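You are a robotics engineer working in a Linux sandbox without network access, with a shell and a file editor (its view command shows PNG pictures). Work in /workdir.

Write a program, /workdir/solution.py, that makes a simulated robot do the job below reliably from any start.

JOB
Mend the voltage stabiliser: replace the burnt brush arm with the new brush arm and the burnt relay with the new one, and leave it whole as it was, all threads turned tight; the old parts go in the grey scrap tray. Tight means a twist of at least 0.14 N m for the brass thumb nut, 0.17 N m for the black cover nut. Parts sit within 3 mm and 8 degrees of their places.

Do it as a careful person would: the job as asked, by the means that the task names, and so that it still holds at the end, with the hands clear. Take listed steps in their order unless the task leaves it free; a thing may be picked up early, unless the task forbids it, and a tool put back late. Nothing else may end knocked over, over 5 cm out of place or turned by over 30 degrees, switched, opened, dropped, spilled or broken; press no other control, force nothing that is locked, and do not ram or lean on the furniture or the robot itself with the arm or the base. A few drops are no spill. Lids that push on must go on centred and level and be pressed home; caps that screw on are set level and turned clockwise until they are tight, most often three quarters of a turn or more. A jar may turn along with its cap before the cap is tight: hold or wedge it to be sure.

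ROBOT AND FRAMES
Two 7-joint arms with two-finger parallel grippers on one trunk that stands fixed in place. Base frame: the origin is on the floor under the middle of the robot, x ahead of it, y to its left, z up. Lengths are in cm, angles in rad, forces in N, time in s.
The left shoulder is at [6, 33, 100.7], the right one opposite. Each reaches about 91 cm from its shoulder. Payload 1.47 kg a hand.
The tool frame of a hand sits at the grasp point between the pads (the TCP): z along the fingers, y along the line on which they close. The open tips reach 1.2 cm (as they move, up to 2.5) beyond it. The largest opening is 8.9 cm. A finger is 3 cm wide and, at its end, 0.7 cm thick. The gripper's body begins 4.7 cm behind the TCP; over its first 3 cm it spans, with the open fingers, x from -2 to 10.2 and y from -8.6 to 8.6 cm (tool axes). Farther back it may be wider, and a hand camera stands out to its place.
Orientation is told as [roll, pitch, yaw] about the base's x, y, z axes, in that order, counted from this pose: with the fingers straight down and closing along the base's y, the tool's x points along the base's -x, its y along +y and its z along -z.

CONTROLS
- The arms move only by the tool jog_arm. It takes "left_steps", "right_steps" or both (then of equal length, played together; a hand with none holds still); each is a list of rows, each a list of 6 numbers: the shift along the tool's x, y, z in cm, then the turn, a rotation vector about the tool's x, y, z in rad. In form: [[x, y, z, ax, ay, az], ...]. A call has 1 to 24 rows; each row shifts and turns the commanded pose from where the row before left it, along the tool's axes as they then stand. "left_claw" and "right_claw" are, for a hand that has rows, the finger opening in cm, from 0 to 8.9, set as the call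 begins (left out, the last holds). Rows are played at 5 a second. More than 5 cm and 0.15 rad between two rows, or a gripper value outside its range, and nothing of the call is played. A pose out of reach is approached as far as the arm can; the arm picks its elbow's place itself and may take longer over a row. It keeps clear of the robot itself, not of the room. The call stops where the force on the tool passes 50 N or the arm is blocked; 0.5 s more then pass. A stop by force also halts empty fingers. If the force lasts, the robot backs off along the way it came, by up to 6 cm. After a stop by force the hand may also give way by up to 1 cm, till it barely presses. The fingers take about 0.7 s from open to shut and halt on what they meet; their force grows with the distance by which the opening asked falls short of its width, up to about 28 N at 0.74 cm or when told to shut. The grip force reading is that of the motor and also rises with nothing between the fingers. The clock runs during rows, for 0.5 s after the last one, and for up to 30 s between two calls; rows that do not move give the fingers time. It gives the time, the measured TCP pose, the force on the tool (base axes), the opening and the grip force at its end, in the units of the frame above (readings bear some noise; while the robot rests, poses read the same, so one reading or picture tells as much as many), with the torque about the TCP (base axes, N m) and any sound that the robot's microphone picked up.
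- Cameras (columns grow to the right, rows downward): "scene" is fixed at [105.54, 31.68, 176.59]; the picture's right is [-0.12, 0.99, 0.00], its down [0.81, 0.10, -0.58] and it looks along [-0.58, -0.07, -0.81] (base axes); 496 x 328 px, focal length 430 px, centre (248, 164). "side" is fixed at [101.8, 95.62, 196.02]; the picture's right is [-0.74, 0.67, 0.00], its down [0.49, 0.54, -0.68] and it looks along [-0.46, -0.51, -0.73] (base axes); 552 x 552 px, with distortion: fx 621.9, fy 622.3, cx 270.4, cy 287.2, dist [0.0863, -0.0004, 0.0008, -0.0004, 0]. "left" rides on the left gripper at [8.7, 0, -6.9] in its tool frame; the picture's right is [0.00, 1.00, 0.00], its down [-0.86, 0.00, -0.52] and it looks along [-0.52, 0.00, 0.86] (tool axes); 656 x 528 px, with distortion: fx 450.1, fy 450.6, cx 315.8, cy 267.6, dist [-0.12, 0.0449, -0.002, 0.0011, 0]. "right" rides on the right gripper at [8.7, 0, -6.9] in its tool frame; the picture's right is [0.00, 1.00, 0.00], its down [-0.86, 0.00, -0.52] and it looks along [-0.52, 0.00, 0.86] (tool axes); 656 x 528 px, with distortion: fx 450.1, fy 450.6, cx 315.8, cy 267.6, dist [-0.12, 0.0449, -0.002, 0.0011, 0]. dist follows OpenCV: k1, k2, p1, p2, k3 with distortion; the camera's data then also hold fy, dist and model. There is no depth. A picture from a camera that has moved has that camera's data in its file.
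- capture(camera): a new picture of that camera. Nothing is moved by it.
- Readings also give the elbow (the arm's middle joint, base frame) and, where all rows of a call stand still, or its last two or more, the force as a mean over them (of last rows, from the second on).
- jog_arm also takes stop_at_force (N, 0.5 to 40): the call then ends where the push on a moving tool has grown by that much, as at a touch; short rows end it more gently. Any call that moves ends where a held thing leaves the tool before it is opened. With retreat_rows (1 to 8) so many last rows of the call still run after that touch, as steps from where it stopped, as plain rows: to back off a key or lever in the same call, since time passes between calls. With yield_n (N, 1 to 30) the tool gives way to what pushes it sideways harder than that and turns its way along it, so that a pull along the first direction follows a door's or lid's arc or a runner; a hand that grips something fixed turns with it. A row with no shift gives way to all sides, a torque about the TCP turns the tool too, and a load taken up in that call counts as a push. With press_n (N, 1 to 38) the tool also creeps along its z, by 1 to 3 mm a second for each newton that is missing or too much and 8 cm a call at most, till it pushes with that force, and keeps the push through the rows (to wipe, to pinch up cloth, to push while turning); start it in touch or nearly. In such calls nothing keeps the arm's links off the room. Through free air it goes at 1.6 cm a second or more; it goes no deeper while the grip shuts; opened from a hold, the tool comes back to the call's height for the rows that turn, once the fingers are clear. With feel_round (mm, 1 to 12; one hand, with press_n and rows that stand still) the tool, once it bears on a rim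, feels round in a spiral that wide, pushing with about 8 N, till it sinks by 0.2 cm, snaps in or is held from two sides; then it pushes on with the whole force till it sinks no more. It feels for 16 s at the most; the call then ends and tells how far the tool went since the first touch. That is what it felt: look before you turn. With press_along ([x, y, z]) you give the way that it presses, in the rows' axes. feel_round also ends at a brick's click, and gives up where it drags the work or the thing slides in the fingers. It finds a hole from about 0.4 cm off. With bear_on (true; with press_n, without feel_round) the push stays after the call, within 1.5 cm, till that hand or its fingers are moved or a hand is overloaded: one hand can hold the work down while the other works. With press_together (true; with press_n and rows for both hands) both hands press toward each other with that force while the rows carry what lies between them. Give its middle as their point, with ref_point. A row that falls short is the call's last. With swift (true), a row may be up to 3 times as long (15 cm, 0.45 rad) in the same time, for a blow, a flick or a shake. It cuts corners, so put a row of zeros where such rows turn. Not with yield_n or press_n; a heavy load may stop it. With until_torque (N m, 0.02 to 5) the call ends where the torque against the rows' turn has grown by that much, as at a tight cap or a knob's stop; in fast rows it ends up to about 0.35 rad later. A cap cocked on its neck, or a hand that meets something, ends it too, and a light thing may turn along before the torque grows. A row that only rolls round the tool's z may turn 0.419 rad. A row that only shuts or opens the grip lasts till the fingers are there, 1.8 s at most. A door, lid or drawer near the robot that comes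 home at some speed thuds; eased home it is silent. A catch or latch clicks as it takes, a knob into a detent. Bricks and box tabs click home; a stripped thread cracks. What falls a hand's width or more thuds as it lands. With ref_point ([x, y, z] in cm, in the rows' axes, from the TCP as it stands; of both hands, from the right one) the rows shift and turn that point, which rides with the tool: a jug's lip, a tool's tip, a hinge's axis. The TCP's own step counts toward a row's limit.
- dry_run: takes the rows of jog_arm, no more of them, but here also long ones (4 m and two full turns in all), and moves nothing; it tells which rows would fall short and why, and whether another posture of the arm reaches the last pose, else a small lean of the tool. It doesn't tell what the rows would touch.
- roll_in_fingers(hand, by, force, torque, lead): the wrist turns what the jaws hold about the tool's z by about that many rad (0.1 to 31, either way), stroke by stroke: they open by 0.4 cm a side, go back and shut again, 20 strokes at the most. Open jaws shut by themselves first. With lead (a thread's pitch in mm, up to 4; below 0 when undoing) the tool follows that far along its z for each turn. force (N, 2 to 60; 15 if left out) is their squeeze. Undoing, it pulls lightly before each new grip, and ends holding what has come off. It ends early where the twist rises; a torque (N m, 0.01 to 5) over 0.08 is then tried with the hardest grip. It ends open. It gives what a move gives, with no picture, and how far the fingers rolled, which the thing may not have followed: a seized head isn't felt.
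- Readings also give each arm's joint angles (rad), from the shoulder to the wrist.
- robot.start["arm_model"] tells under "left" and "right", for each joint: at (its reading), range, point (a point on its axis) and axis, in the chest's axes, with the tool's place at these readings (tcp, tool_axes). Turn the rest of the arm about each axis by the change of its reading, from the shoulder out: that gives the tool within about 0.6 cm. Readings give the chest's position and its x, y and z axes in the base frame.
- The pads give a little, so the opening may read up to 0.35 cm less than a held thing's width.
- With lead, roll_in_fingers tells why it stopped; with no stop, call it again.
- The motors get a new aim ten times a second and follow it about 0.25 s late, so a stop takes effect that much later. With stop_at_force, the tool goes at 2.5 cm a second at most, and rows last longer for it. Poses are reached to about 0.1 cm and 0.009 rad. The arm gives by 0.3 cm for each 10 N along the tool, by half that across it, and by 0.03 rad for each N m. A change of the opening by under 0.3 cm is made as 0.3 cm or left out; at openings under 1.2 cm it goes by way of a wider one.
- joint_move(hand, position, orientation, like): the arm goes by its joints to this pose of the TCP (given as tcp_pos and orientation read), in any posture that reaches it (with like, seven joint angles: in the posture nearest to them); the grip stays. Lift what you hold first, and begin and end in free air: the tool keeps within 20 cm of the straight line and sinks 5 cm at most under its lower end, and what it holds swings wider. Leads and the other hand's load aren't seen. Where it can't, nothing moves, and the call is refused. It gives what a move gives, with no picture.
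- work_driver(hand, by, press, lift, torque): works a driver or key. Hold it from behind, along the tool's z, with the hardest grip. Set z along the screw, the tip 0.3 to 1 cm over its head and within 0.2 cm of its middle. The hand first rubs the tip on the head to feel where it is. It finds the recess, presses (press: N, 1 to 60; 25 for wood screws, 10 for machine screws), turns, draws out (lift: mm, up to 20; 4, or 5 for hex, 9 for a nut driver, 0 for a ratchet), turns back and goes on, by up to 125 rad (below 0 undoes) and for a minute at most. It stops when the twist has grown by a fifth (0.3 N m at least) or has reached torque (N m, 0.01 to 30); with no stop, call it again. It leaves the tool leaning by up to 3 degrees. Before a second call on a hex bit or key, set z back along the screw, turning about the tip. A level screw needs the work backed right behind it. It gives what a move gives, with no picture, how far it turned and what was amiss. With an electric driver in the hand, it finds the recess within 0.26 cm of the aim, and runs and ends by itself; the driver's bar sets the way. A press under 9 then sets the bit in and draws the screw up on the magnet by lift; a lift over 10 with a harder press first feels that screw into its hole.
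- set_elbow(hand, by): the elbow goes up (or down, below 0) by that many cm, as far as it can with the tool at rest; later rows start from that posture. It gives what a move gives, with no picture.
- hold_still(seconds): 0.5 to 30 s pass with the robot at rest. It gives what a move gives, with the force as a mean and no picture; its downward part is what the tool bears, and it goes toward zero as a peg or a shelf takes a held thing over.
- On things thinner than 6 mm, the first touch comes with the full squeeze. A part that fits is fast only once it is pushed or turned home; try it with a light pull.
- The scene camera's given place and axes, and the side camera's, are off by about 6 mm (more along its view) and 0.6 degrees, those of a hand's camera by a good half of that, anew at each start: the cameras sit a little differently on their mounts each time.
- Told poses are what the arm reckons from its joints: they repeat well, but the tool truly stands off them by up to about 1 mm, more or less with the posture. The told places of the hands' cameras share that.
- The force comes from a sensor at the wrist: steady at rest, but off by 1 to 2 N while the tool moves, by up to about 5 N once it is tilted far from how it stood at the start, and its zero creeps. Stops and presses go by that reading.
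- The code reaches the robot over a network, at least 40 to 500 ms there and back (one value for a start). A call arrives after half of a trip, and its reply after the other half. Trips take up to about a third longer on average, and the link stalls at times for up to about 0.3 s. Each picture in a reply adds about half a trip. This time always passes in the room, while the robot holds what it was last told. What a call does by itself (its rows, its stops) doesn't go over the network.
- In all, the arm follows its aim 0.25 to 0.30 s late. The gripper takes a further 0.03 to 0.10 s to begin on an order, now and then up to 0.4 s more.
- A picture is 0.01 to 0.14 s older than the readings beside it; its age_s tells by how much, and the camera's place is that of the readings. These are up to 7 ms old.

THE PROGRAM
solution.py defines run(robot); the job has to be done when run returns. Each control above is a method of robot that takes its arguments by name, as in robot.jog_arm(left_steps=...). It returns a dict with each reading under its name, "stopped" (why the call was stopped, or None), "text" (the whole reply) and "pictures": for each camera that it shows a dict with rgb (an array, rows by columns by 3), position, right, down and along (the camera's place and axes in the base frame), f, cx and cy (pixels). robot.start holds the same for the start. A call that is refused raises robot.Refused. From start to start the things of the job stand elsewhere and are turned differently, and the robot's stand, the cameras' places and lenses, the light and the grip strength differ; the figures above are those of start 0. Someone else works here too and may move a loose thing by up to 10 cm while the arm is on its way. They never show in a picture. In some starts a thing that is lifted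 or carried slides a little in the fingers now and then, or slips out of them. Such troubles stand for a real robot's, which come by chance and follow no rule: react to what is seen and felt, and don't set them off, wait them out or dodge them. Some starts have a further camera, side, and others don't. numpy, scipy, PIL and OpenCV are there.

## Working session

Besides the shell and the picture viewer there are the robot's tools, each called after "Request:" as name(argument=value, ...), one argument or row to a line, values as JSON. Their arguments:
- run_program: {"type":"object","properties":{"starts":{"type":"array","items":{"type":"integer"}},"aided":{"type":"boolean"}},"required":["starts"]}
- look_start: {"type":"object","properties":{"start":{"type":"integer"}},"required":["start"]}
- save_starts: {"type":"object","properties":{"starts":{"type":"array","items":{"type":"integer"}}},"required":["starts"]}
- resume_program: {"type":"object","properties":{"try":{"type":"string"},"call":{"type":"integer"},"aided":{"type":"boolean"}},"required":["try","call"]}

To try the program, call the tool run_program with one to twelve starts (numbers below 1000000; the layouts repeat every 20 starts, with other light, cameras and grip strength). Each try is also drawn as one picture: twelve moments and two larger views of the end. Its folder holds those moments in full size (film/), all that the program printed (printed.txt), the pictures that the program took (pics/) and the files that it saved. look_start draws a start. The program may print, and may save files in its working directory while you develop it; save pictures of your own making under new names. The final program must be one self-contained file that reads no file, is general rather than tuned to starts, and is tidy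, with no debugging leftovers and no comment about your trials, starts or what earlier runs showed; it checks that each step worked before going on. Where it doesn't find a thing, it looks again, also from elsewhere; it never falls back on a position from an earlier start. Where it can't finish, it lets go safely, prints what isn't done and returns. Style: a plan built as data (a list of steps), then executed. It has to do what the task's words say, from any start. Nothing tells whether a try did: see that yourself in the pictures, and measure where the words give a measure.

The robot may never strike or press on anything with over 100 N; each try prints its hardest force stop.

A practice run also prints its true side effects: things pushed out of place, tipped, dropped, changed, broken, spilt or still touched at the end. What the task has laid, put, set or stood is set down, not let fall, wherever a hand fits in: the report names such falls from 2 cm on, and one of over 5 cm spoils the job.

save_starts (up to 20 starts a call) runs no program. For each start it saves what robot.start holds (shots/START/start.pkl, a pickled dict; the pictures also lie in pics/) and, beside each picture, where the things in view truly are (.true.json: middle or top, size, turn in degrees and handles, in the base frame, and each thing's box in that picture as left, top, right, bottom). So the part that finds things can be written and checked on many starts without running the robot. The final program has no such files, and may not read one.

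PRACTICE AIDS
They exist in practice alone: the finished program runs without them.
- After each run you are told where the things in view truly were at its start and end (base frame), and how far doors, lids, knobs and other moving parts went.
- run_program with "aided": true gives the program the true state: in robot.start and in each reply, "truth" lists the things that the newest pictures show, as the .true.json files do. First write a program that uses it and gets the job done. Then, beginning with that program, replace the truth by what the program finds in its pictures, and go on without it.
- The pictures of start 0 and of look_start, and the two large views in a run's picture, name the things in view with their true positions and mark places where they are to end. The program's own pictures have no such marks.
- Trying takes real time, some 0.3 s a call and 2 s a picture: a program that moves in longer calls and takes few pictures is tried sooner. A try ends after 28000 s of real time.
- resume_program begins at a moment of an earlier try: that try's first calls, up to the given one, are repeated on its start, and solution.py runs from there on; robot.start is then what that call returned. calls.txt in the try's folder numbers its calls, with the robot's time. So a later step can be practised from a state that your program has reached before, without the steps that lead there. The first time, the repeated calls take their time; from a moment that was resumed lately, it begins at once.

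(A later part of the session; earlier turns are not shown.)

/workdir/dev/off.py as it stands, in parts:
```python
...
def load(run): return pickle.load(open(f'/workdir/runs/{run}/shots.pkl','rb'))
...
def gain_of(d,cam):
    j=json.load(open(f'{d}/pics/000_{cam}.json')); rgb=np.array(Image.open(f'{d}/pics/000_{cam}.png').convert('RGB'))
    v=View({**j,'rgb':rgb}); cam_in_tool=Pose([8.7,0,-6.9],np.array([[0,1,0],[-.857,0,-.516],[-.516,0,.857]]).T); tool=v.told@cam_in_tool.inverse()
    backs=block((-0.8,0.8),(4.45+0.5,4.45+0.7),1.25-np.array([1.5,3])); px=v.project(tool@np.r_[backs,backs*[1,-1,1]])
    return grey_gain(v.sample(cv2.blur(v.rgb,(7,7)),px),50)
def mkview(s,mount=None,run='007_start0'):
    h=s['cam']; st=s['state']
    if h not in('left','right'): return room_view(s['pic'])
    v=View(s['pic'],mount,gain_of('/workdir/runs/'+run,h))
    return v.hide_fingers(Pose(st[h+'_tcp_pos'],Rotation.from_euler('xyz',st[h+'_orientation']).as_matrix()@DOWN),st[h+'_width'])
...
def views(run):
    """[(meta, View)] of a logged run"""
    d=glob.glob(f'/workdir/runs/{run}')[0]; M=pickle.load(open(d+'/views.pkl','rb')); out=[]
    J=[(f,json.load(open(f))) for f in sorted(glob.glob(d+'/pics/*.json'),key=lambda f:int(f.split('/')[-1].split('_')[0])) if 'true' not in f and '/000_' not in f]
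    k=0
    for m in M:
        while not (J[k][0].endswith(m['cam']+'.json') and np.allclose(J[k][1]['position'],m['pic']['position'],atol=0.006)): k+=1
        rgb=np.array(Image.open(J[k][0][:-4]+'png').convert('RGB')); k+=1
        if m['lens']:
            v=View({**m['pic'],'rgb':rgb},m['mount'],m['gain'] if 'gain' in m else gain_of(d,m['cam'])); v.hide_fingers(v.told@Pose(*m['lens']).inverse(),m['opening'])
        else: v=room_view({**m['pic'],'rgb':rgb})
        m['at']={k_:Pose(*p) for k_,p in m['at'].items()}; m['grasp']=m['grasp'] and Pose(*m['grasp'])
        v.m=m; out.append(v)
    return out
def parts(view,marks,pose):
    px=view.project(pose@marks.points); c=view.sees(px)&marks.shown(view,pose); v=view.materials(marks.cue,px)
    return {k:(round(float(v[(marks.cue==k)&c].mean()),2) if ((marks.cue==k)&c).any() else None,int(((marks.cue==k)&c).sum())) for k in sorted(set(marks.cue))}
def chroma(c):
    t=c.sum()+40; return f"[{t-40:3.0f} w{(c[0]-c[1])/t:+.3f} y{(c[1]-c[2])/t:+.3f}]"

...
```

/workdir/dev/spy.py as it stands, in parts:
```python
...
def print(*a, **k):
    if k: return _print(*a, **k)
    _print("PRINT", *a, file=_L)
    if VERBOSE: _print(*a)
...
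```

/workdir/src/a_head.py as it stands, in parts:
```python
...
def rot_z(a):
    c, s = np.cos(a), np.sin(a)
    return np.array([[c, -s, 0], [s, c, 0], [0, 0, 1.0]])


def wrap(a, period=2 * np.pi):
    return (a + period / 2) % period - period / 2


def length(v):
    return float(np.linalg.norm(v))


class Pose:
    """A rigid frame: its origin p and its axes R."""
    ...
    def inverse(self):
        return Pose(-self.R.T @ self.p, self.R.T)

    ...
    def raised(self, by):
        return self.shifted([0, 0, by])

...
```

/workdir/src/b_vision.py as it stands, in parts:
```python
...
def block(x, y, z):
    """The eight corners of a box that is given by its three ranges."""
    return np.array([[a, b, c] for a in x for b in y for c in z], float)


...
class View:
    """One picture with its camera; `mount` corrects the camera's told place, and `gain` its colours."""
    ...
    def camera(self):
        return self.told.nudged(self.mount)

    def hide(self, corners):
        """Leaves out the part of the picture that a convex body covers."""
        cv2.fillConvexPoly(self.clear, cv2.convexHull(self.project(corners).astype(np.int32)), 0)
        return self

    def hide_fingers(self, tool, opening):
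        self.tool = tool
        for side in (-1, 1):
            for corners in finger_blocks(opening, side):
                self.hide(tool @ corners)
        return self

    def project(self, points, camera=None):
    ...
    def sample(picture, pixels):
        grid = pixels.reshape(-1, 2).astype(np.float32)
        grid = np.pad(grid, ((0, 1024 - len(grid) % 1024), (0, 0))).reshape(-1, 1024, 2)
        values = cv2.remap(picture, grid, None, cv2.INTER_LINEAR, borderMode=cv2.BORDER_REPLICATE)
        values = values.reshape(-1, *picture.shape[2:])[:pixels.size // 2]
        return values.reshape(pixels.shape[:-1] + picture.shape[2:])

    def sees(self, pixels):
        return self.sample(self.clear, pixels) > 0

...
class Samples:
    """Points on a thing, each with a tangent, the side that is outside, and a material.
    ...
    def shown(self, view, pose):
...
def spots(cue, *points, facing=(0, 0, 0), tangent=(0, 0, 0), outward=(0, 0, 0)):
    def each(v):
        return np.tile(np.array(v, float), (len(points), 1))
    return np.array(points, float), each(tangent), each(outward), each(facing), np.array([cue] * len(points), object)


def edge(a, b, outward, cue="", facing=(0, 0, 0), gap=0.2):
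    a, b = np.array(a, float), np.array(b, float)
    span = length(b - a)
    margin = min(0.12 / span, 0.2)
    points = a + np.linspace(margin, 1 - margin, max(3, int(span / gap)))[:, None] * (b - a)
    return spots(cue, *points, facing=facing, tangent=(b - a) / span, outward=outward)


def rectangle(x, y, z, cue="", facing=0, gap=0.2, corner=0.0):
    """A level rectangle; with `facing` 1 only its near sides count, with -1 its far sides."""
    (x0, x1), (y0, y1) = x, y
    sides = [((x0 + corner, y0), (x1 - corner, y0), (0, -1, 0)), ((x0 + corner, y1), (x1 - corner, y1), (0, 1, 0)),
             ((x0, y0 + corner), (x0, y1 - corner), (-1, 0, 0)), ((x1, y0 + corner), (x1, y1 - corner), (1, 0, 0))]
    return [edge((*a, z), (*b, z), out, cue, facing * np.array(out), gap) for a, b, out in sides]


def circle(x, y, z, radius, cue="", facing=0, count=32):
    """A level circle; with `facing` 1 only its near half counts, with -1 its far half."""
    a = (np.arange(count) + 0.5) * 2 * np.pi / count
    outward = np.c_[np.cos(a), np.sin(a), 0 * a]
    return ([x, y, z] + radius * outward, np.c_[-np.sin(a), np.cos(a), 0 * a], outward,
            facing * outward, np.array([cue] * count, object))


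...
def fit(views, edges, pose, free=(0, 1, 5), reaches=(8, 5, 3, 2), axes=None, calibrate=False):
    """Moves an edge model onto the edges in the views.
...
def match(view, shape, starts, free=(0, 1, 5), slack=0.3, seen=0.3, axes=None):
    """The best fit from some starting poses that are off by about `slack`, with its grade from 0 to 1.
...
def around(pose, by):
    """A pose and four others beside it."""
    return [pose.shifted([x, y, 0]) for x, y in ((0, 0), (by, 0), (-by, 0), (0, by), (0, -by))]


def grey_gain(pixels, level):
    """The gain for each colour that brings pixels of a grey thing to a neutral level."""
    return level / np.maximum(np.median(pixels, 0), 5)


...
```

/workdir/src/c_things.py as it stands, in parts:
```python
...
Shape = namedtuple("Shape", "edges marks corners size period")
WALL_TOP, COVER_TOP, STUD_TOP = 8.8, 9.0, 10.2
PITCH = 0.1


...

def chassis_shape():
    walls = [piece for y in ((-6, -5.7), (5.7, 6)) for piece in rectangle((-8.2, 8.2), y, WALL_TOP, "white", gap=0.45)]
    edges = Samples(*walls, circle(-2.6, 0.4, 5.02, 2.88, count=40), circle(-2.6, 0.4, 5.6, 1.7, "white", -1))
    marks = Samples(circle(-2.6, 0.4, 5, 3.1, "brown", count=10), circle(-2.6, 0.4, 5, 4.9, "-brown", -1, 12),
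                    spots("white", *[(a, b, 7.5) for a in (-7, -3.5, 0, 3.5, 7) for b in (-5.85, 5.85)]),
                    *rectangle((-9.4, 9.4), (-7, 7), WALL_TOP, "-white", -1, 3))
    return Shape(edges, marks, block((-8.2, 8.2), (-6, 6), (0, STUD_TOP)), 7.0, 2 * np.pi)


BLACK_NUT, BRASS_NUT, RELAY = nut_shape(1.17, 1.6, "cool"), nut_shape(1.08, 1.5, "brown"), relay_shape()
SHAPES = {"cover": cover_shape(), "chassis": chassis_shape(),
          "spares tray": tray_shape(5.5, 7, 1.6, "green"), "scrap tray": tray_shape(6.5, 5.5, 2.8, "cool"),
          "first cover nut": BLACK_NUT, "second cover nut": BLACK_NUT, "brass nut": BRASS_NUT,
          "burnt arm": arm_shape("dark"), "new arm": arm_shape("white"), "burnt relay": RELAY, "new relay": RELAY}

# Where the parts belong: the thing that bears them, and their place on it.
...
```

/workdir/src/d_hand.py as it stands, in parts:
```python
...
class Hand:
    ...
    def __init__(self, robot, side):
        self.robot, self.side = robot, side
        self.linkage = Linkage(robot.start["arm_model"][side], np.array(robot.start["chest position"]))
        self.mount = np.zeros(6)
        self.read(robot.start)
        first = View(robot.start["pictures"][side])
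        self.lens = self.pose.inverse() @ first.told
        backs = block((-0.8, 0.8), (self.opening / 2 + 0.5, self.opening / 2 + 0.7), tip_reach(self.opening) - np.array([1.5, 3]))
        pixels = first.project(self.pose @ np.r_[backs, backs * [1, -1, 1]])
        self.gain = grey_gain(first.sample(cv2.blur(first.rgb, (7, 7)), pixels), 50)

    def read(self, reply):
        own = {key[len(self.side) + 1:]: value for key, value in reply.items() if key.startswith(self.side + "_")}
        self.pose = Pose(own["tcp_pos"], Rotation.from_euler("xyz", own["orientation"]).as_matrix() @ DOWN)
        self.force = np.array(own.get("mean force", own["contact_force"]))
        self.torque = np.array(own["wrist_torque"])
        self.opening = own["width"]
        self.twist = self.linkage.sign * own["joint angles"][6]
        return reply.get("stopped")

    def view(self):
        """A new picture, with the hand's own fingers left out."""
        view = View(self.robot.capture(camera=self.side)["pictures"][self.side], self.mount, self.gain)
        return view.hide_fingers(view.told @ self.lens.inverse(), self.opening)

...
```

View /workdir/pics/m.png

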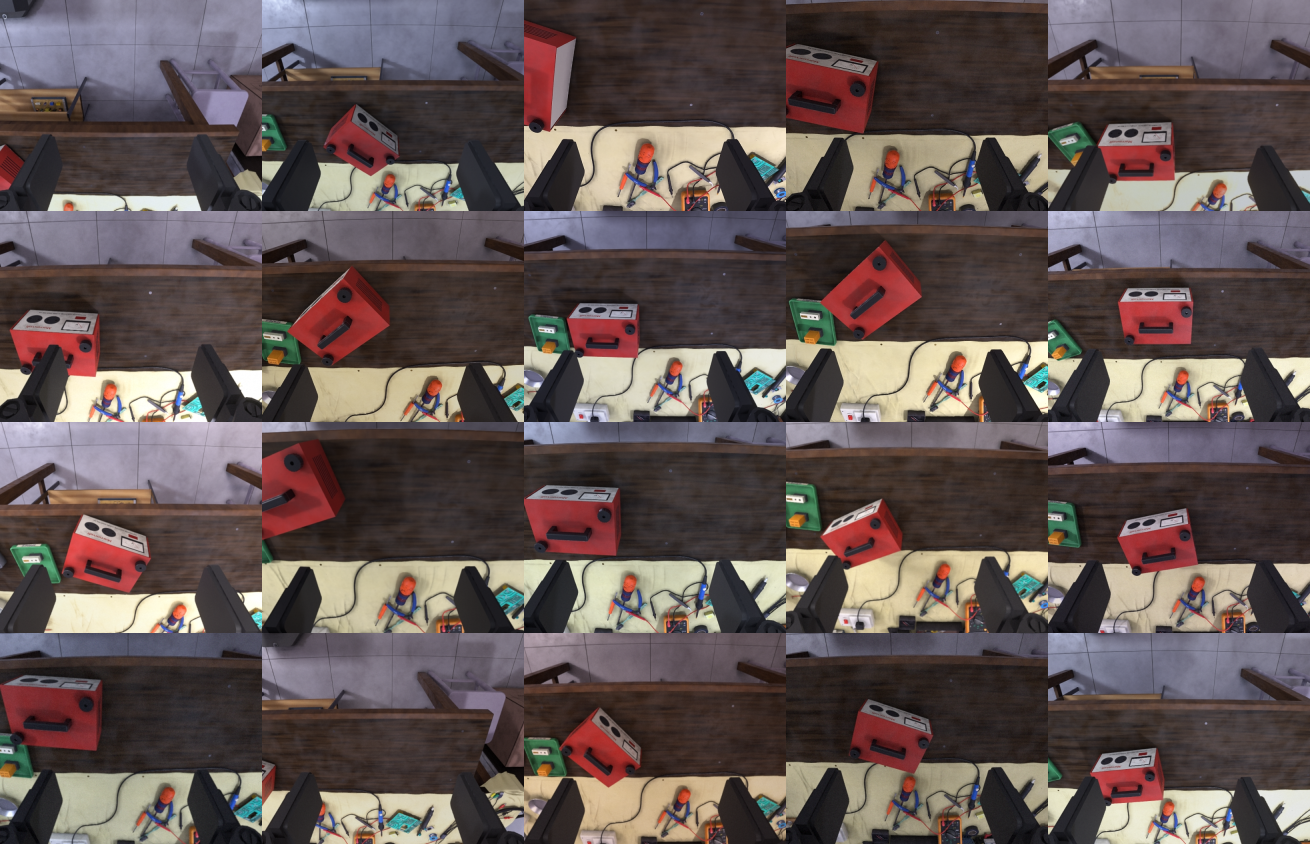

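```bash
cd /workdir/dev; cat > g9.py <<'E'
from off import *
import os
cam_in_tool=Pose([8.7,0,-6.9],np.array([[0,1,0],[-.857,0,-.516],[-.516,0,.857]]).T)
R=[]
for d in sorted(glob.glob('/workdir/shots/*'),key=lambda d:int(d.split('/')[-1]))[:20]:
    s=pickle.load(open(d+'/start.pkl','rb'))
    out=d.split('/')[-1]
    for cam in('left','right'):
        v=View(s['pictures'][cam]); tool=v.told@cam_in_tool.inverse()
        mask=(v.hide_fingers(tool,8.89).clear==0).astype(np.uint8); mask[:4]=0;mask[-4:]=0;mask[:,:4]=0;mask[:,-4:]=0
        mask=cv2.erode(mask,np.ones((35,35),np.uint8))>0
        px=v.rgb[mask]; t=px.sum(1); px=px[t<np.percentile(t,70)]
        g=42/px.mean(0)
        b=cv2.blur(v.rgb,(9,9)); t=b.sum(2); wood=(v.clear>0)&(t*g.mean()<230)&(t*g.mean()>90)&(b[...,0]<1.6*b[...,1])&(b[...,0]*g[0]>b[...,1]*g[1])
        w=np.median(b[wood],0)*g
        cl=(v.clear>0)&(t*g.mean()>430)&(b[...,1]*g[1]>1.12*b[...,2]*g[2])&(b[...,0]<1.3*b[...,1]); c=np.median(b[cl],0)*g if cl.sum()>500 else np.zeros(3)
        out+=f' | {g.mean():.2f} wood '+chroma(w)+' cloth '+chroma(c)
    print(out)
E
python g9.py
```

```text
0 | 1.08 wood [187 w+0.046 y+0.042] cloth [741 w-0.018 y+0.055] | 0.81 wood [159 w+0.047 y+0.046] cloth [586 w-0.025 y+0.077]
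1 | 1.21 wood [166 w+0.052 y+0.038] cloth [672 w+0.006 y+0.082] | 1.05 wood [156 w+0.051 y+0.037] cloth [614 w+0.002 y+0.074]
2 | 1.29 wood [187 w+0.046 y+0.038] cloth [760 w-0.003 y+0.081] | 1.08 wood [152 w+0.053 y+0.048] cloth [619 w+0.006 y+0.089]
3 | 1.61 wood [195 w+0.050 y+0.039] cloth [752 w-0.005 y+0.076] | 1.05 wood [137 w+0.050 y+0.040] cloth [561 w-0.003 y+0.079]
4 | 1.12 wood [180 w+0.046 y+0.035] cloth [636 w-0.031 y+0.047] | 0.84 wood [162 w+0.056 y+0.045] cloth [582 w-0.031 y+0.047]
5 | 1.12 wood [188 w+0.046 y+0.033] cloth [788 w-0.011 y+0.059] | 0.79 wood [160 w+0.053 y+0.044] cloth [593 w+0.000 y+0.053]
6 | 1.22 wood [175 w+0.042 y+0.033] cloth [660 w-0.013 y+0.070] | 1.01 wood [166 w+0.049 y+0.046] cloth [658 w-0.001 y+0.082]
7 | 1.19 wood [187 w+0.050 y+0.038] cloth [732 w+0.007 y+0.084] | 0.93 wood [154 w+0.050 y+0.044] cloth [609 w+0.005 y+0.088]
8 | 1.10 wood [177 w+0.041 y+0.028] cloth [682 w-0.005 y+0.071] | 0.96 wood [141 w+0.053 y+0.046] cloth [602 w+0.004 y+0.085]
9 | 1.00 wood [166 w+0.046 y+0.036] cloth [637 w-0.000 y+0.080] | 0.95 wood [148 w+0.050 y+0.040] cloth [565 w+0.005 y+0.079]
10 | 0.79 wood [164 w+0.042 y+0.032] cloth [553 w-0.019 y+0.049] | 0.68 wood [131 w+0.049 y+0.039] cloth [490 w-0.019 y+0.068]
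11 | 1.46 wood [182 w+0.045 y+0.038] cloth [806 w-0.002 y+0.081] | 1.36 wood [165 w+0.052 y+0.045] cloth [655 w-0.005 y+0.083]
12 | 1.10 wood [166 w+0.052 y+0.033] cloth [644 w+0.008 y+0.076] | 1.17 wood [136 w+0.049 y+0.042] cloth [592 w-0.001 y+0.081]
13 | 0.98 wood [145 w+0.047 y+0.036] cloth [563 w+0.001 y+0.074] | 1.13 wood [136 w+0.048 y+0.034] cloth [573 w-0.001 y+0.069]
14 | 1.22 wood [163 w+0.048 y+0.039] cloth [666 w-0.003 y+0.085] | 1.02 wood [165 w+0.047 y+0.040] cloth [624 w-0.004 y+0.079]
15 | 1.55 wood [189 w+0.055 y+0.042] cloth [803 w+0.009 y+0.090] | 1.31 wood [159 w+0.052 y+0.042] cloth [649 w+0.000 y+0.082]
16 | 1.16 wood [176 w+0.050 y+0.033] cloth [678 w-0.009 y+0.066] | 1.08 wood [147 w+0.051 y+0.043] cloth [561 w+0.000 y+0.083]
17 | 1.30 wood [168 w+0.045 y+0.041] cloth [674 w-0.013 y+0.079] | 0.82 wood [145 w+0.049 y+0.040] cloth [544 w+0.001 y+0.075]
18 | 1.64 wood [173 w+0.053 y+0.043] cloth [721 w+0.001 y+0.086] | 1.10 wood [127 w+0.056 y+0.042] cloth [550 w+0.007 y+0.085]
19 | 0.94 wood [166 w+0.046 y+0.030] cloth [615 w-0.001 y+0.060] | 0.77 wood [147 w+0.046 y+0.038] cloth [552 w+0.004 y+0.075]
```

```bash
cd /workdir; python - <<'E'
import re
p='src/b_vision.py'; s=open(p).read()
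old=s[s.index('def grey_gain'):]
new='''def finger_gain(view):
    """The gain for each colour that brings the fingers in a hand's view to a neutral dark grey."""
    fingers = cv2.erode(1 - view.clear, np.ones((35, 35), np.uint8)) > 0
    pixels = view.rgb[fingers]
    return 39 / pixels[pixels.sum(1) <= np.percentile(pixels.sum(1), 70)].mean(0)


def room_view(picture):
    """A view of a fixed camera, balanced on the floor and walls."""
    pixels = np.asarray(picture["rgb"], float).reshape(-1, 3)
    grey = pixels[(np.ptp(pixels, axis=1) < 0.2 * pixels.max(1)) & (pixels.max(1) > np.median(pixels.max(1)))]
    return View(picture, gain=[166, 166, 176] / grey.mean(0) if len(grey) else 1.0)
'''
s=s.replace(old,new); open(p,'w').write(s)
p='src/d_hand.py'; s=open(p).read()
old=s[s.index('        backs = block'):s.index('    def read')]
s=s.replace(old,'        self.gain = finger_gain(first.hide_fingers(self.pose, self.opening))\n\n'); open(p,'w').write(s)
p='src/c_things.py'; s=open(p).read()
old=s[s.index('def chassis_shape'):s.index('BLACK_NUT, BRASS_NUT')]
new='''def chassis_shape():
    x, sides = (-8.2, 8.2), ((-6, -5.7), (5.7, 6))
    solids = [block(x, y, (0, WALL_TOP)) for y in sides] + [block((-5.8, 0.6), (-2.8, 3.6), (0, 4.9))]
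    walls = [piece for y in sides for piece in rectangle(x, y, WALL_TOP, "white", gap=0.7)]
    ends = [edge((8.19 * e, *a), (8.19 * e, *b), (e, 0, 0), "white", (-e, 0, 0), 0.45) for e in (1, -1)
            for a, b in (((-5.7, 0.84), (5.7, 0.84)), ((-5.7, 1), (-5.7, WALL_TOP)), ((5.7, 1), (5.7, WALL_TOP)))]
    board = rectangle((2.2, 7.75), (-3.2, 2.8), 1.26, "green", gap=0.4)
    coil = [circle(*HUB, 5.01, 2.88, count=40), circle(*HUB, 5.53, 1.7, "", -1)]
    marks = Samples(circle(*HUB, 5, 3.3, "-cool", count=10), spots("green", (7.2, 2.2, 1.26), (5.5, 2.2, 1.26), (7.3, -2.8, 1.26)),
                    spots("white", *[(a, b, 7.5) for a in (-7, -3.5, 0, 3.5, 7) for b in (-5.69, 5.69)]),
                    *rectangle((-9.4, 9.4), (-7, 7), WALL_TOP, "-white", -1, 3), solids=solids)
    return Shape(Samples(*walls, *ends, *board, *coil, solids=solids), marks, block(x, (-6, 6), (0, STUD_TOP)), 7.0, 2 * np.pi)


'''
s=s.replace(old,new).replace('PITCH = 0.1\n','HUB = (-2.6, 0.4)  # the middle of the coil, on the chassis\nPITCH = 0.1\n'); open(p,'w').write(s)
p='dev/off.py'; s=open(p).read()
old=s[s.index('    backs=block'):s.index('def mkview')]
s=s.replace(old,'    return finger_gain(v.hide_fingers(tool,8.89))\n').replace("m['gain'] if 'gain' in m else gain_of(d,m['cam'])","G.setdefault(m['cam'],gain_of(d,m['cam']))").replace("    k=0\n    for m in M:","    k=0; G={}\n    for m in M:")
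open(p,'w').write(s)
E
cd dev; cat > g10.py <<'E'
from off import *
V=views('009_start3')
for t in V[23].m['truth']: print(t)
print(V[23].m['at'].keys())
E
python g10.py | cut -c1-420; grep -n "TRUE\|STEP" ../runs/009_start3/log.txt | cut -c1-150 | head -70
```

```text
{'name': 'voltage stabiliser', 'centre': [51.3, 30.6, 81.1], 'size': [16.4, 12.0, 10.2], 'yaw': -104.0, 'tilt': 0, 'foot_top_z': [76.0, 86.2]}
{'name': 'new brush arm', 'centre': [51.3, -3.2, 77.6], 'size': [4.9, 1.6, 1.6], 'yaw': -72.0, 'tilt': 0, 'foot_top_z': [76.8, 78.4]}
{'name': 'red steel cover', 'centre': [51.2, 64.8, 81.6], 'size': [17.1, 12.2, 11.2], 'yaw': -104.0, 'tilt': 0, 'foot_top_z': [76.0, 87.2]}
{'name': 'new relay', 'centre': [57.0, -1.2, 78.9], 'size': [2.8, 2.1, 4.1], 'yaw': -72.0, 'tilt': 0, 'foot_top_z': [76.9, 81.0]}
{'name': 'brass thumb nut', 'centre': [52.3, 33.1, 83.3], 'size': [2.2, 2.1, 1.5], 'yaw': -104.0, 'tilt': 0, 'foot_top_z': [82.6, 84.1]}
{'name': 'black cover nut', 'centre': [44.1, 49.1, 76.8], 'size': [2.4, 2.3, 1.6], 'yaw': -16.0, 'tilt': 0, 'foot_top_z': [76.0, 77.6]}
{'name': 'black cover nut', 'centre': [51.1, 50.0, 76.8], 'size': [2.4, 2.3, 1.6], 'yaw': -15.0, 'tilt': 0, 'foot_top_z': [76.0, 77.6]}
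{'name': 'burnt brush arm', 'centre': [51.9, 31.6, 81.8], 'size': [4.9, 1.6, 1.6], 'yaw': -104.0, 'tilt': 0, 'foot_top_z': [81.0, 82.6]}
{'name': 'burnt relay', 'centre': [49.4, 26.2, 80.6], 'size': [2.8, 2.1, 4.1], 'yaw': -104.0, 'tilt': 0, 'foot_top_z': [78.5, 82.6]}
{'name': 'scrap', 'top': [59.5, -19.5, 76.4], 'size': [12.4, 10.4], 'yaw': -70.0}
{'name': 'soldering iron cord', 'centre': [77.1, 33.5, 76.7], 'corners': [[100.7, 9.0, 81.5], [72.6, 64.4, 76.9], [65.8, 58.8, 76.2], [96.4, 9.2, 79.7]], 'top_z': 81.5}
{'name': 'large screwdriver', 'centre': [86.0, 38.5, 77.1], 'size': [29.5, 3.7, 3.7], 'yaw': -15.0, 'tilt': 15, 'foot_top_z': [74.0, 80.2]}
{'name': 'nipper handle', 'centre': [86.6, 39.0, 77.8], 'moves': 'turns', 'axis': [-0.03, 0.22, 0.97], 'pivot': [90.7, 43.3, 76.9], 'now': 29.8, 'shut_open': [0.0, 30.0]}
{'name': 'wire nippers', 'centre': [85.8, 43.7, 76.7], 'size': [13.5, 3.0, 0.8], 'yaw': 5.0, 'tilt': 13, 'foot_top_z': [75.9, 77.5]}
{'name': 'green spares tray', 'centre': [54.1, -2.1, 76.8], 'size': [11.0, 14.0, 1.6], 'yaw': -72.0, 'tilt': 0, 'foot_top_z': [76.0, 77.6]}
{'name': 'small screwdriver', 'centre': [88.3, 34.2, 76.7], 'size': [17.4, 1.4, 1.4], 'yaw': -18.0, 'tilt': 15, 'foot_top_z': [75.8, 77.5]}
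dict_keys(['cover', 'spares tray', 'scrap tray', 'new arm', 'new relay', 'first cover nut', 'second cover nut', 'chassis', 'brass nut', 'burnt arm', 'burnt relay'])
1:STEP 0 ('survey',) call 0 t0 bench 76.00 mount [0.0, 0.0, 0.0, 0.0, 0.0, 0.0]
4:       TRUE voltage stabiliser 51.3 30.6 81.1 -104.0 0
5:       TRUE new brush arm 51.3 -3.2 77.6 -72.0 0
6:       TRUE red steel cover 51.3 30.6 82.4 -104.0 0
7:       TRUE new relay 57.0 -1.2 78.9 -72.0 0
8:       TRUE black cover nut 53.5 22.9 85.8 -104.0 0
9:       TRUE black cover nut 49.1 38.4 85.8 -104.0 0
10:       TRUE grey scrap tray 59.5 -19.5 77.4 -70.0 0
11:       TRUE green spares tray 54.1 -2.1 76.8 -72.0 0
37:STEP 1 ('calibrate',) call 12 t25.6 bench 76.00 mount [0.0, 0.0, 0.0, 0.0, 0.0, 0.0]
61:STEP 2 ('find_spares',) call 33 t71.8 bench 75.88 mount [-0.0953, 0.0236, -0.7158, -0.0023, -0.0018, 0.0012]
73:STEP 3 ('unscrew', 'first cover nut') call 39 t82.5 bench 75.88 mount [-0.0953, 0.0236, -0.7158, -0.0023, -0.0018, 0.0012]
126:STEP 4 ('park', 'first cover nut') call 89 t185.1 bench 75.88 mount [-0.0953, 0.0236, -0.7158, -0.0023, -0.0018, 0.0012]
133:STEP 5 ('unscrew', 'second cover nut') call 95 t197.4 bench 75.88 mount [-0.0953, 0.0236, -0.7158, -0.0023, -0.0018, 0.0012]
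137:       TRUE black cover nut 51.1 50.0 76.8 -15.0 0
187:STEP 6 ('park', 'second cover nut') call 145 t302.9 bench 75.88 mount [-0.0953, 0.0236, -0.7158, -0.0023, -0.0018, 0.0012]
194:STEP 7 ('park', 'cover') call 151 t314.6 bench 75.88 mount [-0.0953, 0.0236, -0.7158, -0.0023, -0.0018, 0.0012]
198:       TRUE black cover nut 44.1 49.1 76.8 -16.0 0
213:STEP 8 ('inspect',) call 165 t338.1 bench 75.88 mount [-0.0953, 0.0236, -0.7158, -0.0023, -0.0018, 0.0012]
217:       TRUE red steel cover 51.2 64.8 81.6 -104.0 0
218:       TRUE brass thumb nut 52.3 33.1 83.3 -104.0 0
219:       TRUE burnt brush arm 51.9 31.6 81.8 -104.0 0
220:       TRUE burnt relay 49.4 26.2 80.6 -104.0 0
225:STEP 9 ('unscrew', 'brass nut') call 168 t343.0 bench 75.88 mount [-0.0953, 0.0236, -0.7158, -0.0023, -0.0018, 0.0012]
277:STEP 10 ('park', 'brass nut') call 217 t446.1 bench 75.88 mount [-0.0953, 0.0236, -0.7158, -0.0023, -0.0018, 0.0012]
284:STEP 11 ('scrap', 'burnt arm') call 223 t458.5 bench 75.88 mount [-0.0953, 0.0236, -0.7158, -0.0023, -0.0018, 0.0012]
288:       TRUE burnt brush arm 51.9 31.5 81.8 -104.0 1
307:       TRUE burnt brush arm 61.8 -17.4 91.3 137.0 16
316:STEP 12 ('fit_arm',) call 246 t492.9 bench 75.88 mount [-0.0953, 0.0236, -0.7158, -0.0023, -0.0018, 0.0012]
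328:       TRUE new brush arm 51.4 -3.2 77.6 -73.0 0
334:       TRUE new brush arm 51.8 31.5 91.2 -104.0 1
339:       TRUE new brush arm 51.7 30.6 85.3 -104.0 1
349:       TRUE new brush arm 51.6 30.7 84.2 -104.0 1
354:       TRUE new brush arm 51.6 30.6 83.9 -104.0 1
356:STEP 13 ('screw_on', 'brass nut') call 272 t524.2 bench 75.88 mount [-0.0953, 0.0236, -0.7158, -0.0023, -0.0018, 0.0012]
360:       TRUE new brush arm 51.5 30.3 81.7 -109.0 7
361:       TRUE brass thumb nut 59.0 48.0 76.7 -54.0 0
374:       TRUE brass thumb nut 59.1 47.9 76.8 -56.0 1
380:       TRUE brass thumb nut 52.0 32.2 91.8 76.0 0
385:       TRUE brass thumb nut 52.5 34.0 85.9 78.0 1
398:       TRUE brass thumb nut 52.6 33.9 84.4 78.0 0
```

```bash
cd /workdir/dev; cat >> off.py <<'E'
NAMES={'voltage stabiliser':'chassis','new brush arm':'new arm','red steel cover':'cover','new relay':'new relay','brass thumb nut':'brass nut','black cover nut':'first cover nut','burnt brush arm':'burnt arm','burnt relay':'burnt relay','green spares tray':'spares tray','grey scrap tray':'scrap tray'}
def truths(v):
    out=[]
    for t in v.m['truth'] or []:
        if t['name'] in NAMES and 'centre' in t and t['tilt']<3:
            n=NAMES[t['name']]; c=SHAPES[n].corners.mean(0); R=rot_z(np.radians(t['yaw']))
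            out.append((n,Pose(np.array(t['centre'])-R@c,R)))
    return out
def hidden(v):
    if v.m['held']: v.hide(v.tool@v.m['grasp']@SHAPES[v.m['held']].corners)
    return v
E
cat > g10.py <<'E'
from off import *
import copy
names=sys.argv[2].split(',') if len(sys.argv)>2 else None
rows={}
for run in sys.argv[1].split(','):
  V=views(run)
  for v in V:
    if v.tool is None or not v.mount.any(): continue
    T=truths(v); dz=v.m['at']['spares tray'].p[2]-76
    for n,p in T:
        if names and n not in names: continue
        if n=='chassis' and 'chassis' not in v.m['at']: continue
        S=SHAPES[n]; p=p.raised(dz); w=copy.copy(v); w.clear=v.clear.copy()
        held=v.m['held'] and SHAPES[v.m['held']] is S and length((v.tool@v.m['grasp']).p-p.p)<1.5
        if not held: hidden(w)
        px=w.project(p@S.edges.points)[S.edges.shown(w,p)]
        vis=w.sees(px).mean()
        if vis<0.3 or ((p.p-w.camera.p)@w.camera.R[:,2])<5: continue
        q,g=match(w,S,around(p,0.25))
        qq,sh,_=fit([w],S.edges,p,(0,1,5) if S.period else (0,1))
        rows.setdefault(n,[]).append(f"  {run[-1]}#{v.m['n']:3d} {'H' if held else ' '} d{length(p.p-w.camera.p):3.0f} vis{vis:.2f} g{g:.2f} share{sh:.2f} "+(f"{(q.p-p.p)[:2].round(2)} {np.degrees(wrap(q.yaw-p.yaw)):.1f}" if q else 'None')+f" {parts(w,S.marks,p)}".replace("'",""))
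for n in rows: print(n); print('\n'.join(rows[n]))
E
python g10.py 009_start3,009_start0 "chassis,new arm,burnt arm,burnt relay,new relay,brass nut"
```

```text
new arm
  3# 35   d 27 vis1.00 g0.96 share0.96 [-0.02 -0.05] -0.7 {-dark: (1.0, 3), -white: (0.83, 12), white: (1.0, 8)}
  3# 37   d 26 vis1.00 g0.91 share0.91 [-0.   -0.05] -0.6 {-dark: (1.0, 3), -white: (0.96, 12), white: (1.0, 8)}
  3# 39   d 26 vis1.00 g0.96 share0.96 [-0.05 -0.09] -0.5 {-dark: (1.0, 3), -white: (1.0, 12), white: (1.0, 8)}
  3#154   d 48 vis0.87 g0.96 share0.96 [-0.14  0.09] -0.4 {-dark: (1.0, 3), -white: (0.97, 8), white: (1.0, 7)}
  3#226   d 49 vis0.51 g0.98 share0.98 [-0.15  0.03] -0.8 {-dark: (None, 0), -white: (0.97, 7), white: (1.0, 5)}
  3#249   d 26 vis1.00 g0.95 share0.95 [-0.01 -0.07] -0.5 {-dark: (1.0, 3), -white: (1.0, 12), white: (1.0, 8)}
  3#251   d 17 vis1.00 g0.95 share0.95 [-0.01 -0.02] -0.6 {-dark: (1.0, 3), -white: (0.95, 12), white: (1.0, 8)}
  3#255   d 14 vis0.83 g0.94 share0.94 [-0.08  0.03] 0.1 {-dark: (0.93, 3), -white: (0.96, 6), white: (0.91, 6)}
  3#259 H d 15 vis0.70 g0.16 share0.93 [-0.39 -0.04] -1.5 {-dark: (0.23, 3), -white: (0.41, 6), white: (0.88, 8)}
  3#261 H d 15 vis0.83 g0.25 share0.90 [-0.09 -0.08] -0.1 {-dark: (0.31, 3), -white: (0.63, 6), white: (0.99, 6)}
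  3#268 H d 15 vis0.82 g0.48 share0.93 [-0.05 -0.11] 0.0 {-dark: (0.43, 3), -white: (0.8, 6), white: (0.85, 8)}
  3#271 H d 15 vis0.83 g0.30 share0.93 [-0.06 -0.12] -0.1 {-dark: (0.29, 3), -white: (0.81, 6), white: (0.81, 8)}
  0# 36   d 27 vis1.00 g0.87 share0.89 [ 0.03 -0.14] 0.1 {-dark: (1.0, 3), -white: (0.92, 12), white: (1.0, 8)}
  0# 38   d 27 vis1.00 g0.96 share0.96 [ 0.05 -0.13] 0.1 {-dark: (1.0, 3), -white: (0.98, 12), white: (1.0, 8)}
  0# 40   d 25 vis1.00 g0.96 share0.96 [ 0.02 -0.16] 0.2 {-dark: (1.0, 3), -white: (0.99, 12), white: (1.0, 8)}
new relay
  3# 35   d 25 vis1.00 g0.74 share0.74 [-0.03 -0.1 ] -0.6 {-brown: (1.0, 12), brown: (0.85, 18)}
  3# 37   d 25 vis1.00 g0.88 share0.88 [-0.03 -0.1 ] -0.7 {-brown: (1.0, 12), brown: (0.91, 18)}
  3# 39   d 25 vis1.00 g0.99 share0.99 [-0.05 -0.16] -0.6 {-brown: (1.0, 12), brown: (0.77, 18)}
  3#249   d 26 vis1.00 g0.92 share0.92 [-0.04 -0.12] -0.8 {-brown: (1.0, 12), brown: (0.94, 18)}
  3#251   d 17 vis0.98 g0.29 share0.66 [-0.03 -0.11] -0.7 {-brown: (1.0, 11), brown: (0.38, 18)}
  3#255   d 15 vis0.85 g0.25 share0.71 [-0.03 -0.05] -0.7 {-brown: (1.0, 9), brown: (0.35, 16)}
  3#289   d 47 vis0.59 g0.98 share0.98 [-0.19 -0.09] -0.7 {-brown: (1.0, 7), brown: (0.84, 9)}
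  0# 36   d 25 vis1.00 g0.70 share0.70 [ 0.02 -0.13] 0.1 {-brown: (1.0, 12), brown: (0.83, 18)}
  0# 38   d 25 vis1.00 g0.99 share0.99 [ 0.03 -0.11] 0.4 {-brown: (1.0, 12), brown: (0.96, 15)}
  0# 40   d 25 vis1.00 g0.99 share0.99 [ 0.02 -0.17] 0.3 {-brown: (1.0, 12), brown: (0.78, 18)}
chassis
  3#154   d 27 vis0.85 g0.00 share0.16 None {-cool: (0.9, 10), -white: (0.95, 8), green: (0.0, 3), white: (0.0, 9)}
  3#156   d 25 vis0.75 g0.00 share0.22 None {-cool: (0.9, 10), -white: (0.92, 10), green: (0.0, 3), white: (0.0, 8)}
  3#160   d 22 vis0.66 g0.00 share0.20 None {-cool: (0.9, 10), -white: (0.83, 6), green: (None, 0), white: (0.0, 8)}
  3#168   d 30 vis1.00 g0.66 share0.75 [-0.07 -0.05] 0.0 {-cool: (0.91, 10), -white: (0.75, 14), green: (0.47, 3), white: (0.98, 10)}
  3#170   d 26 vis0.87 g0.76 share0.77 [-0.07 -0.08] 0.1 {-cool: (0.67, 10), -white: (0.67, 13), green: (0.81, 3), white: (0.92, 5)}
  3#172   d 21 vis0.76 g0.40 share0.71 [-0.02 -0.08] 0.1 {-cool: (0.56, 9), -white: (0.6, 8), green: (0.42, 2), white: (0.93, 3)}
  3#226   d 28 vis0.85 g0.81 share0.81 [-0.08 -0.06] 0.0 {-cool: (1.0, 10), -white: (0.94, 10), green: (0.63, 3), white: (0.98, 8)}
  3#228   d 21 vis0.56 g0.74 share0.74 [-0.07 -0.11] 0.0 {-cool: (1.0, 10), -white: (0.76, 6), green: (0.76, 2), white: (0.99, 6)}
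  3#236   d 19 vis0.36 g0.83 share0.83 [-0.08 -0.1 ] 0.0 {-cool: (1.0, 6), -white: (0.71, 3), green: (None, 0), white: (0.98, 5)}
  3#259   d 27 vis0.73 g0.93 share0.93 [-0.06 -0.06] 0.1 {-cool: (0.75, 8), -white: (0.86, 12), green: (0.77, 3), white: (0.97, 10)}
  3#261   d 21 vis0.61 g0.84 share0.83 [-0.07 -0.09] 0.1 {-cool: (0.67, 6), -white: (0.97, 6), green: (0.75, 3), white: (0.88, 8)}
  3#268   d 20 vis0.57 g0.49 share0.66 [-0.08 -0.11] 0.0 {-cool: (0.35, 4), -white: (0.9, 6), green: (0.78, 3), white: (0.87, 8)}
  3#271   d 20 vis0.55 g0.32 share0.59 [-0.05 -0.1 ] 0.0 {-cool: (0.33, 4), -white: (0.96, 6), green: (0.79, 3), white: (0.8, 6)}
  3#275   d 36 vis0.46 g0.00 share0.64 None {-cool: (0.84, 6), -white: (0.0, 2), green: (0.34, 3), white: (0.96, 4)}
  3#289   d 27 vis0.92 g0.20 share0.64 [-0.33  0.01] -0.0 {-cool: (0.9, 10), -white: (0.51, 8), green: (0.27, 3), white: (0.98, 7)}
  3#291   d 22 vis0.69 g0.17 share0.64 [-0.05 -0.08] 0.1 {-cool: (0.87, 7), -white: (0.59, 5), green: (0.25, 3), white: (1.0, 4)}
  3#300   d 21 vis0.61 g0.20 share0.66 [-0.01 -0.07] 0.1 {-cool: (1.0, 6), -white: (0.57, 4), green: (0.25, 3), white: (1.0, 4)}
  0#153   d 27 vis0.83 g0.00 share0.08 None {-cool: (0.8, 10), -white: (0.95, 8), green: (0.0, 3), white: (0.0, 8)}
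  0#155   d 25 vis0.72 g0.00 share0.11 None {-cool: (0.78, 9), -white: (0.87, 9), green: (0.0, 3), white: (0.0, 7)}
  0#163   d 22 vis0.64 g0.00 share0.10 None {-cool: (0.86, 7), -white: (0.81, 6), green: (0.0, 3), white: (0.03, 8)}
  0#172   d 30 vis0.93 g0.69 share0.70 [ 0.03 -0.17] -0.2 {-cool: (0.81, 10), -white: (0.67, 13), green: (0.65, 3), white: (0.99, 10)}
brass nut
  3#168   d 24 vis1.00 g0.49 share0.81 [-0.09 -0.11] 0.0 {-brown: (0.57, 10), brown: (0.72, 11)}
  3#170   d 21 vis1.00 g0.51 share0.72 [-0.01 -0.11] 0.0 {-brown: (0.84, 10), brown: (0.62, 11)}
  3#172   d 16 vis1.00 g0.48 share0.84 [ 0.04 -0.11] 0.0 {-brown: (0.9, 10), brown: (0.48, 11)}
  3#275   d 27 vis1.00 g0.85 share0.84 [-0.03 -0.13] 0.0 {-brown: (1.0, 10), brown: (0.63, 11)}
  3#277   d 16 vis1.00 g0.67 share0.73 [-0.06 -0.14] 0.0 {-brown: (1.0, 10), brown: (0.55, 11)}
  3#285   d 14 vis0.79 g0.77 share0.78 [-0.11 -0.12] 0.0 {-brown: (1.0, 5), brown: (0.66, 9)}
  3#289 H d 14 vis0.77 g0.72 share0.72 [ 0.08 -0.19] 0.0 {-brown: (1.0, 4), brown: (0.71, 10)}
  3#291 H d 14 vis0.75 g0.67 share0.67 [-0.01 -0.17] 0.0 {-brown: (0.75, 4), brown: (0.89, 10)}
  3#300 H d 14 vis0.77 g0.75 share0.75 [-0.07 -0.09] 0.0 {-brown: (1.0, 4), brown: (0.85, 10)}
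  0#172   d 24 vis1.00 g0.70 share0.67 [-0.02 -0.13] 0.0 {-brown: (0.67, 10), brown: (0.78, 11)}
burnt arm
  3#168   d 25 vis1.00 g0.05 share0.52 [-0.04 -0.13] 0.0 {-dark: (0.62, 15), dark: (0.34, 8)}
  3#170   d 22 vis1.00 g0.44 share0.65 [-0.02 -0.12] 0.1 {-dark: (0.86, 15), dark: (0.56, 8)}
  3#172   d 17 vis1.00 g0.46 share0.62 [ 0.02 -0.14] 0.2 {-dark: (0.72, 15), dark: (0.55, 8)}
  3#226   d 21 vis1.00 g0.84 share0.85 [-0.04 -0.07] -0.0 {-dark: (0.65, 15), dark: (0.92, 8)}
  3#228   d 15 vis1.00 g0.83 share0.83 [-0.03 -0.11] 0.1 {-dark: (0.82, 15), dark: (0.94, 8)}
  3#236   d 13 vis0.68 g0.78 share0.60 [-0.08 -0.12] 0.7 {-dark: (0.88, 9), dark: (0.99, 8)}
  0#172   d 25 vis1.00 g0.34 share0.56 [ 0.05 -0.14] -0.3 {-dark: (0.62, 15), dark: (0.64, 8)}
burnt relay
  3#168   d 28 vis1.00 g0.00 share0.64 None {-brown: (1.0, 12), brown: (0.14, 18)}
  3#170   d 23 vis1.00 g0.74 share0.85 [-0.1  -0.12] 0.3 {-brown: (1.0, 12), brown: (0.43, 15)}
  3#172   d 17 vis1.00 g0.49 share0.62 [-0.06 -0.1 ] 0.1 {-brown: (1.0, 12), brown: (0.48, 15)}
  3#226   d 27 vis1.00 g0.29 share0.86 [-0.08 -0.09] 0.2 {-brown: (0.96, 12), brown: (0.33, 18)}
  3#228   d 22 vis0.72 g0.00 share0.64 None {-brown: (0.91, 7), brown: (0.2, 12)}
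  3#236   d 20 vis0.44 g0.05 share0.57 [-0.    0.15] 0.1 {-brown: (1.0, 6), brown: (0.09, 6)}
  3#249   d 44 vis0.34 g0.61 share0.98 [ 0.04 -0.43] 0.4 {-brown: (0.81, 6), brown: (0.71, 6)}
  3#259   d 22 vis1.00 g0.33 share0.83 [-0.06 -0.13] 0.2 {-brown: (1.0, 12), brown: (0.32, 18)}
  3#261   d 17 vis1.00 g0.39 share0.72 [-0.08 -0.07] -0.1 {-brown: (0.78, 12), brown: (0.44, 18)}
  3#268   d 16 vis1.00 g0.20 share0.48 [-0.08 -0.11] 0.5 {-brown: (0.76, 12), brown: (0.46, 18)}
  3#271   d 15 vis1.00 g0.28 share0.58 [-0.06 -0.09] 0.7 {-brown: (0.76, 12), brown: (0.49, 18)}
  3#275   d 38 vis0.33 g0.00 share0.39 None {-brown: (0.9, 7), brown: (0.05, 5)}
  3#289   d 25 vis1.00 g0.52 share0.82 [-0.09 -0.12] 0.0 {-brown: (1.0, 12), brown: (0.36, 18)}
  3#291   d 21 vis1.00 g0.59 share0.99 [-0.12 -0.12] -0.0 {-brown: (1.0, 12), brown: (0.38, 18)}
  3#300   d 20 vis1.00 g0.54 share0.93 [-0.07 -0.07] 0.1 {-brown: (1.0, 12), brown: (0.43, 18)}
  0#172   d 26 vis1.00 g0.51 share0.98 [ 0.03 -0.15] 0.1 {-brown: (1.0, 12), brown: (0.37, 15)}
```

```bash
cd /workdir/dev; cat > g11.py <<'E'
from off import *
import copy
rows={}
for run in sys.argv[1].split(','):
  V=views(run)
  for v in V:
    if v.tool is None or not v.mount.any(): continue
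    T=truths(v); dz=v.m['at']['spares tray'].p[2]-76
    for n,p in T:
        if n=='chassis' and 'brass nut' not in v.m['at']: continue
        S=SHAPES[n]; p=p.raised(dz); w=copy.copy(v); w.clear=v.clear.copy()
        held=v.m['held'] and SHAPES[v.m['held']] is S and length((v.tool@v.m['grasp']).p-p.p)<1.5
        if not held: hidden(w)
        px=w.project(p@S.edges.points)[S.edges.shown(w,p)]
        if w.sees(px).mean()<0.5 or ((p.p-w.camera.p)@w.camera.R[:,2])<5 or length(p.p-w.camera.p)>36: continue
        q,sh,_=fit([w],S.edges,p,(0,1,5) if S.period else (0,1))
        if sh<0.45: continue
        px=w.project(q@S.marks.points); c=w.sees(px)&S.marks.shown(w,q); col=w.sample(cv2.GaussianBlur(w.rgb,(0,0),.8),px)
        if n=='first cover nut': n+=' bench' if p.p[2]<80 else ' cover' if not held else ' held'
        for k in set(S.marks.cue): rows.setdefault((n,k),[]).extend(col[c&(S.marks.cue==k)])
for k in sorted(rows):
    c=np.array(rows[k]); 
    if len(c)<5: continue
    t=c.sum(1)+40; f=lambda a,d=3: str(np.percentile(a,[10,30,50,70,90]).round(d)).replace('0.','.')
    print(k,len(c),'T',np.percentile(t-40,[10,50,90]).round().astype(int),'w',f((c[:,0]-c[:,1])/t),'y',f((c[:,1]-c[:,2])/t))
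E
python g11.py 009_start3,009_start0
```

```text
('brass nut', '-brown') 76 T [169 323 851] w [-.01   .002  .034  .047  .114] y [.014 .023 .031 .041 .114]
('brass nut', 'brown') 106 T [214 402 855] w [.043 .061 .068 .088 .099] y [.101 .169 .177 .188 .196]
('burnt arm', '-dark') 99 T [163 451 885] w [-.036  .     .041  .067  .159] y [.018 .03  .089 .14  .183]
('burnt arm', 'dark') 56 T [123 196 482] w [.019 .034 .041 .052 .131] y [-.005  .006  .009  .023  .17 ]
('burnt relay', '-brown') 151 T [ 56 185 453] w [-.169 -.122 -.014  .025  .063] y [.017 .033 .053 .067 .098]
('burnt relay', 'brown') 219 T [160 268 351] w [.021 .079 .113 .123 .133] y [.045 .079 .098 .106 .116]
('chassis', '-cool') 85 T [ 274  438 1183] w [-.03   .09   .112  .118  .124] y [.021 .087 .091 .094 .104]
('chassis', '-white') 84 T [134 181 743] w [-.004  .041  .049  .057  .073] y [.014 .036 .044 .052 .079]
('chassis', 'green') 30 T [162 231 369] w [-.254 -.159 -.148 -.126  .098] y [.042 .059 .074 .1   .116]
('chassis', 'white') 71 T [364 484 797] w [-.009 -.002  .     .003  .006] y [.009 .015 .021 .026 .029]
('cover', '-red') 108 T [121 166 458] w [-.003  .031  .041  .053  .075] y [.014 .027 .036 .044 .067]
('cover', 'dark') 26 T [ 70 161 326] w [-.021 -.017 -.012 -.007  .002] y [-.036 -.032 -.029 -.024 -.021]
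('cover', 'red') 97 T [183 362 428] w [.197 .249 .293 .33  .368] y [-.01   .004  .006  .009  .012]
('first cover nut bench', '-cool') 67 T [ 86 166 277] w [.034 .04  .049 .058 .071] y [.022 .034 .041 .051 .063]
('first cover nut bench', 'cool') 73 T [ 49 172 421] w [-.017 -.012 -.007 -.     .053] y [-.031 -.024 -.017 -.003  .023]
('first cover nut cover', '-cool') 96 T [169 240 410] w [.032 .123 .232 .305 .39 ] y [-.008  .     .009  .016  .039]
('first cover nut cover', 'cool') 106 T [118 172 423] w [-.019 -.013 -.008  .005  .274] y [-.028 -.023 -.019 -.015 -.004]
('new arm', '-dark') 39 T [172 428 691] w [-.018  .052  .072  .087  .097] y [.139 .176 .183 .187 .195]
('new arm', '-white') 126 T [183 323 508] w [-.21  -.199 -.188 -.172  .082] y [.064 .113 .123 .128 .135]
('new arm', 'white') 104 T [ 429  747 1087] w [-.018 -.015 -.013 -.01  -.003] y [.014 .02  .024 .026 .033]
('new relay', '-brown') 104 T [166 298 489] w [-.215 -.196 -.183 -.163 -.027] y [.001 .106 .118 .127 .138]
('new relay', 'brown') 157 T [311 518 846] w [.066 .103 .12  .152 .176] y [.078 .166 .183 .194 .212]
('scrap tray', '-cool') 14 T [ 77 160 566] w [.002 .035 .049 .055 .058] y [.027 .03  .032 .044 .067]
('scrap tray', 'cool') 9 T [154 194 374] w [-.027 -.021 -.018 -.015 -.011] y [-.043 -.035 -.031 -.021 -.015]
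('spares tray', '-green') 143 T [132 173 281] w [.028 .037 .042 .05  .06 ] y [.024 .033 .037 .042 .051]
('spares tray', 'green') 102 T [217 289 462] w [-.211 -.196 -.188 -.177 -.155] y [.097 .115 .122 .13  .137]
```

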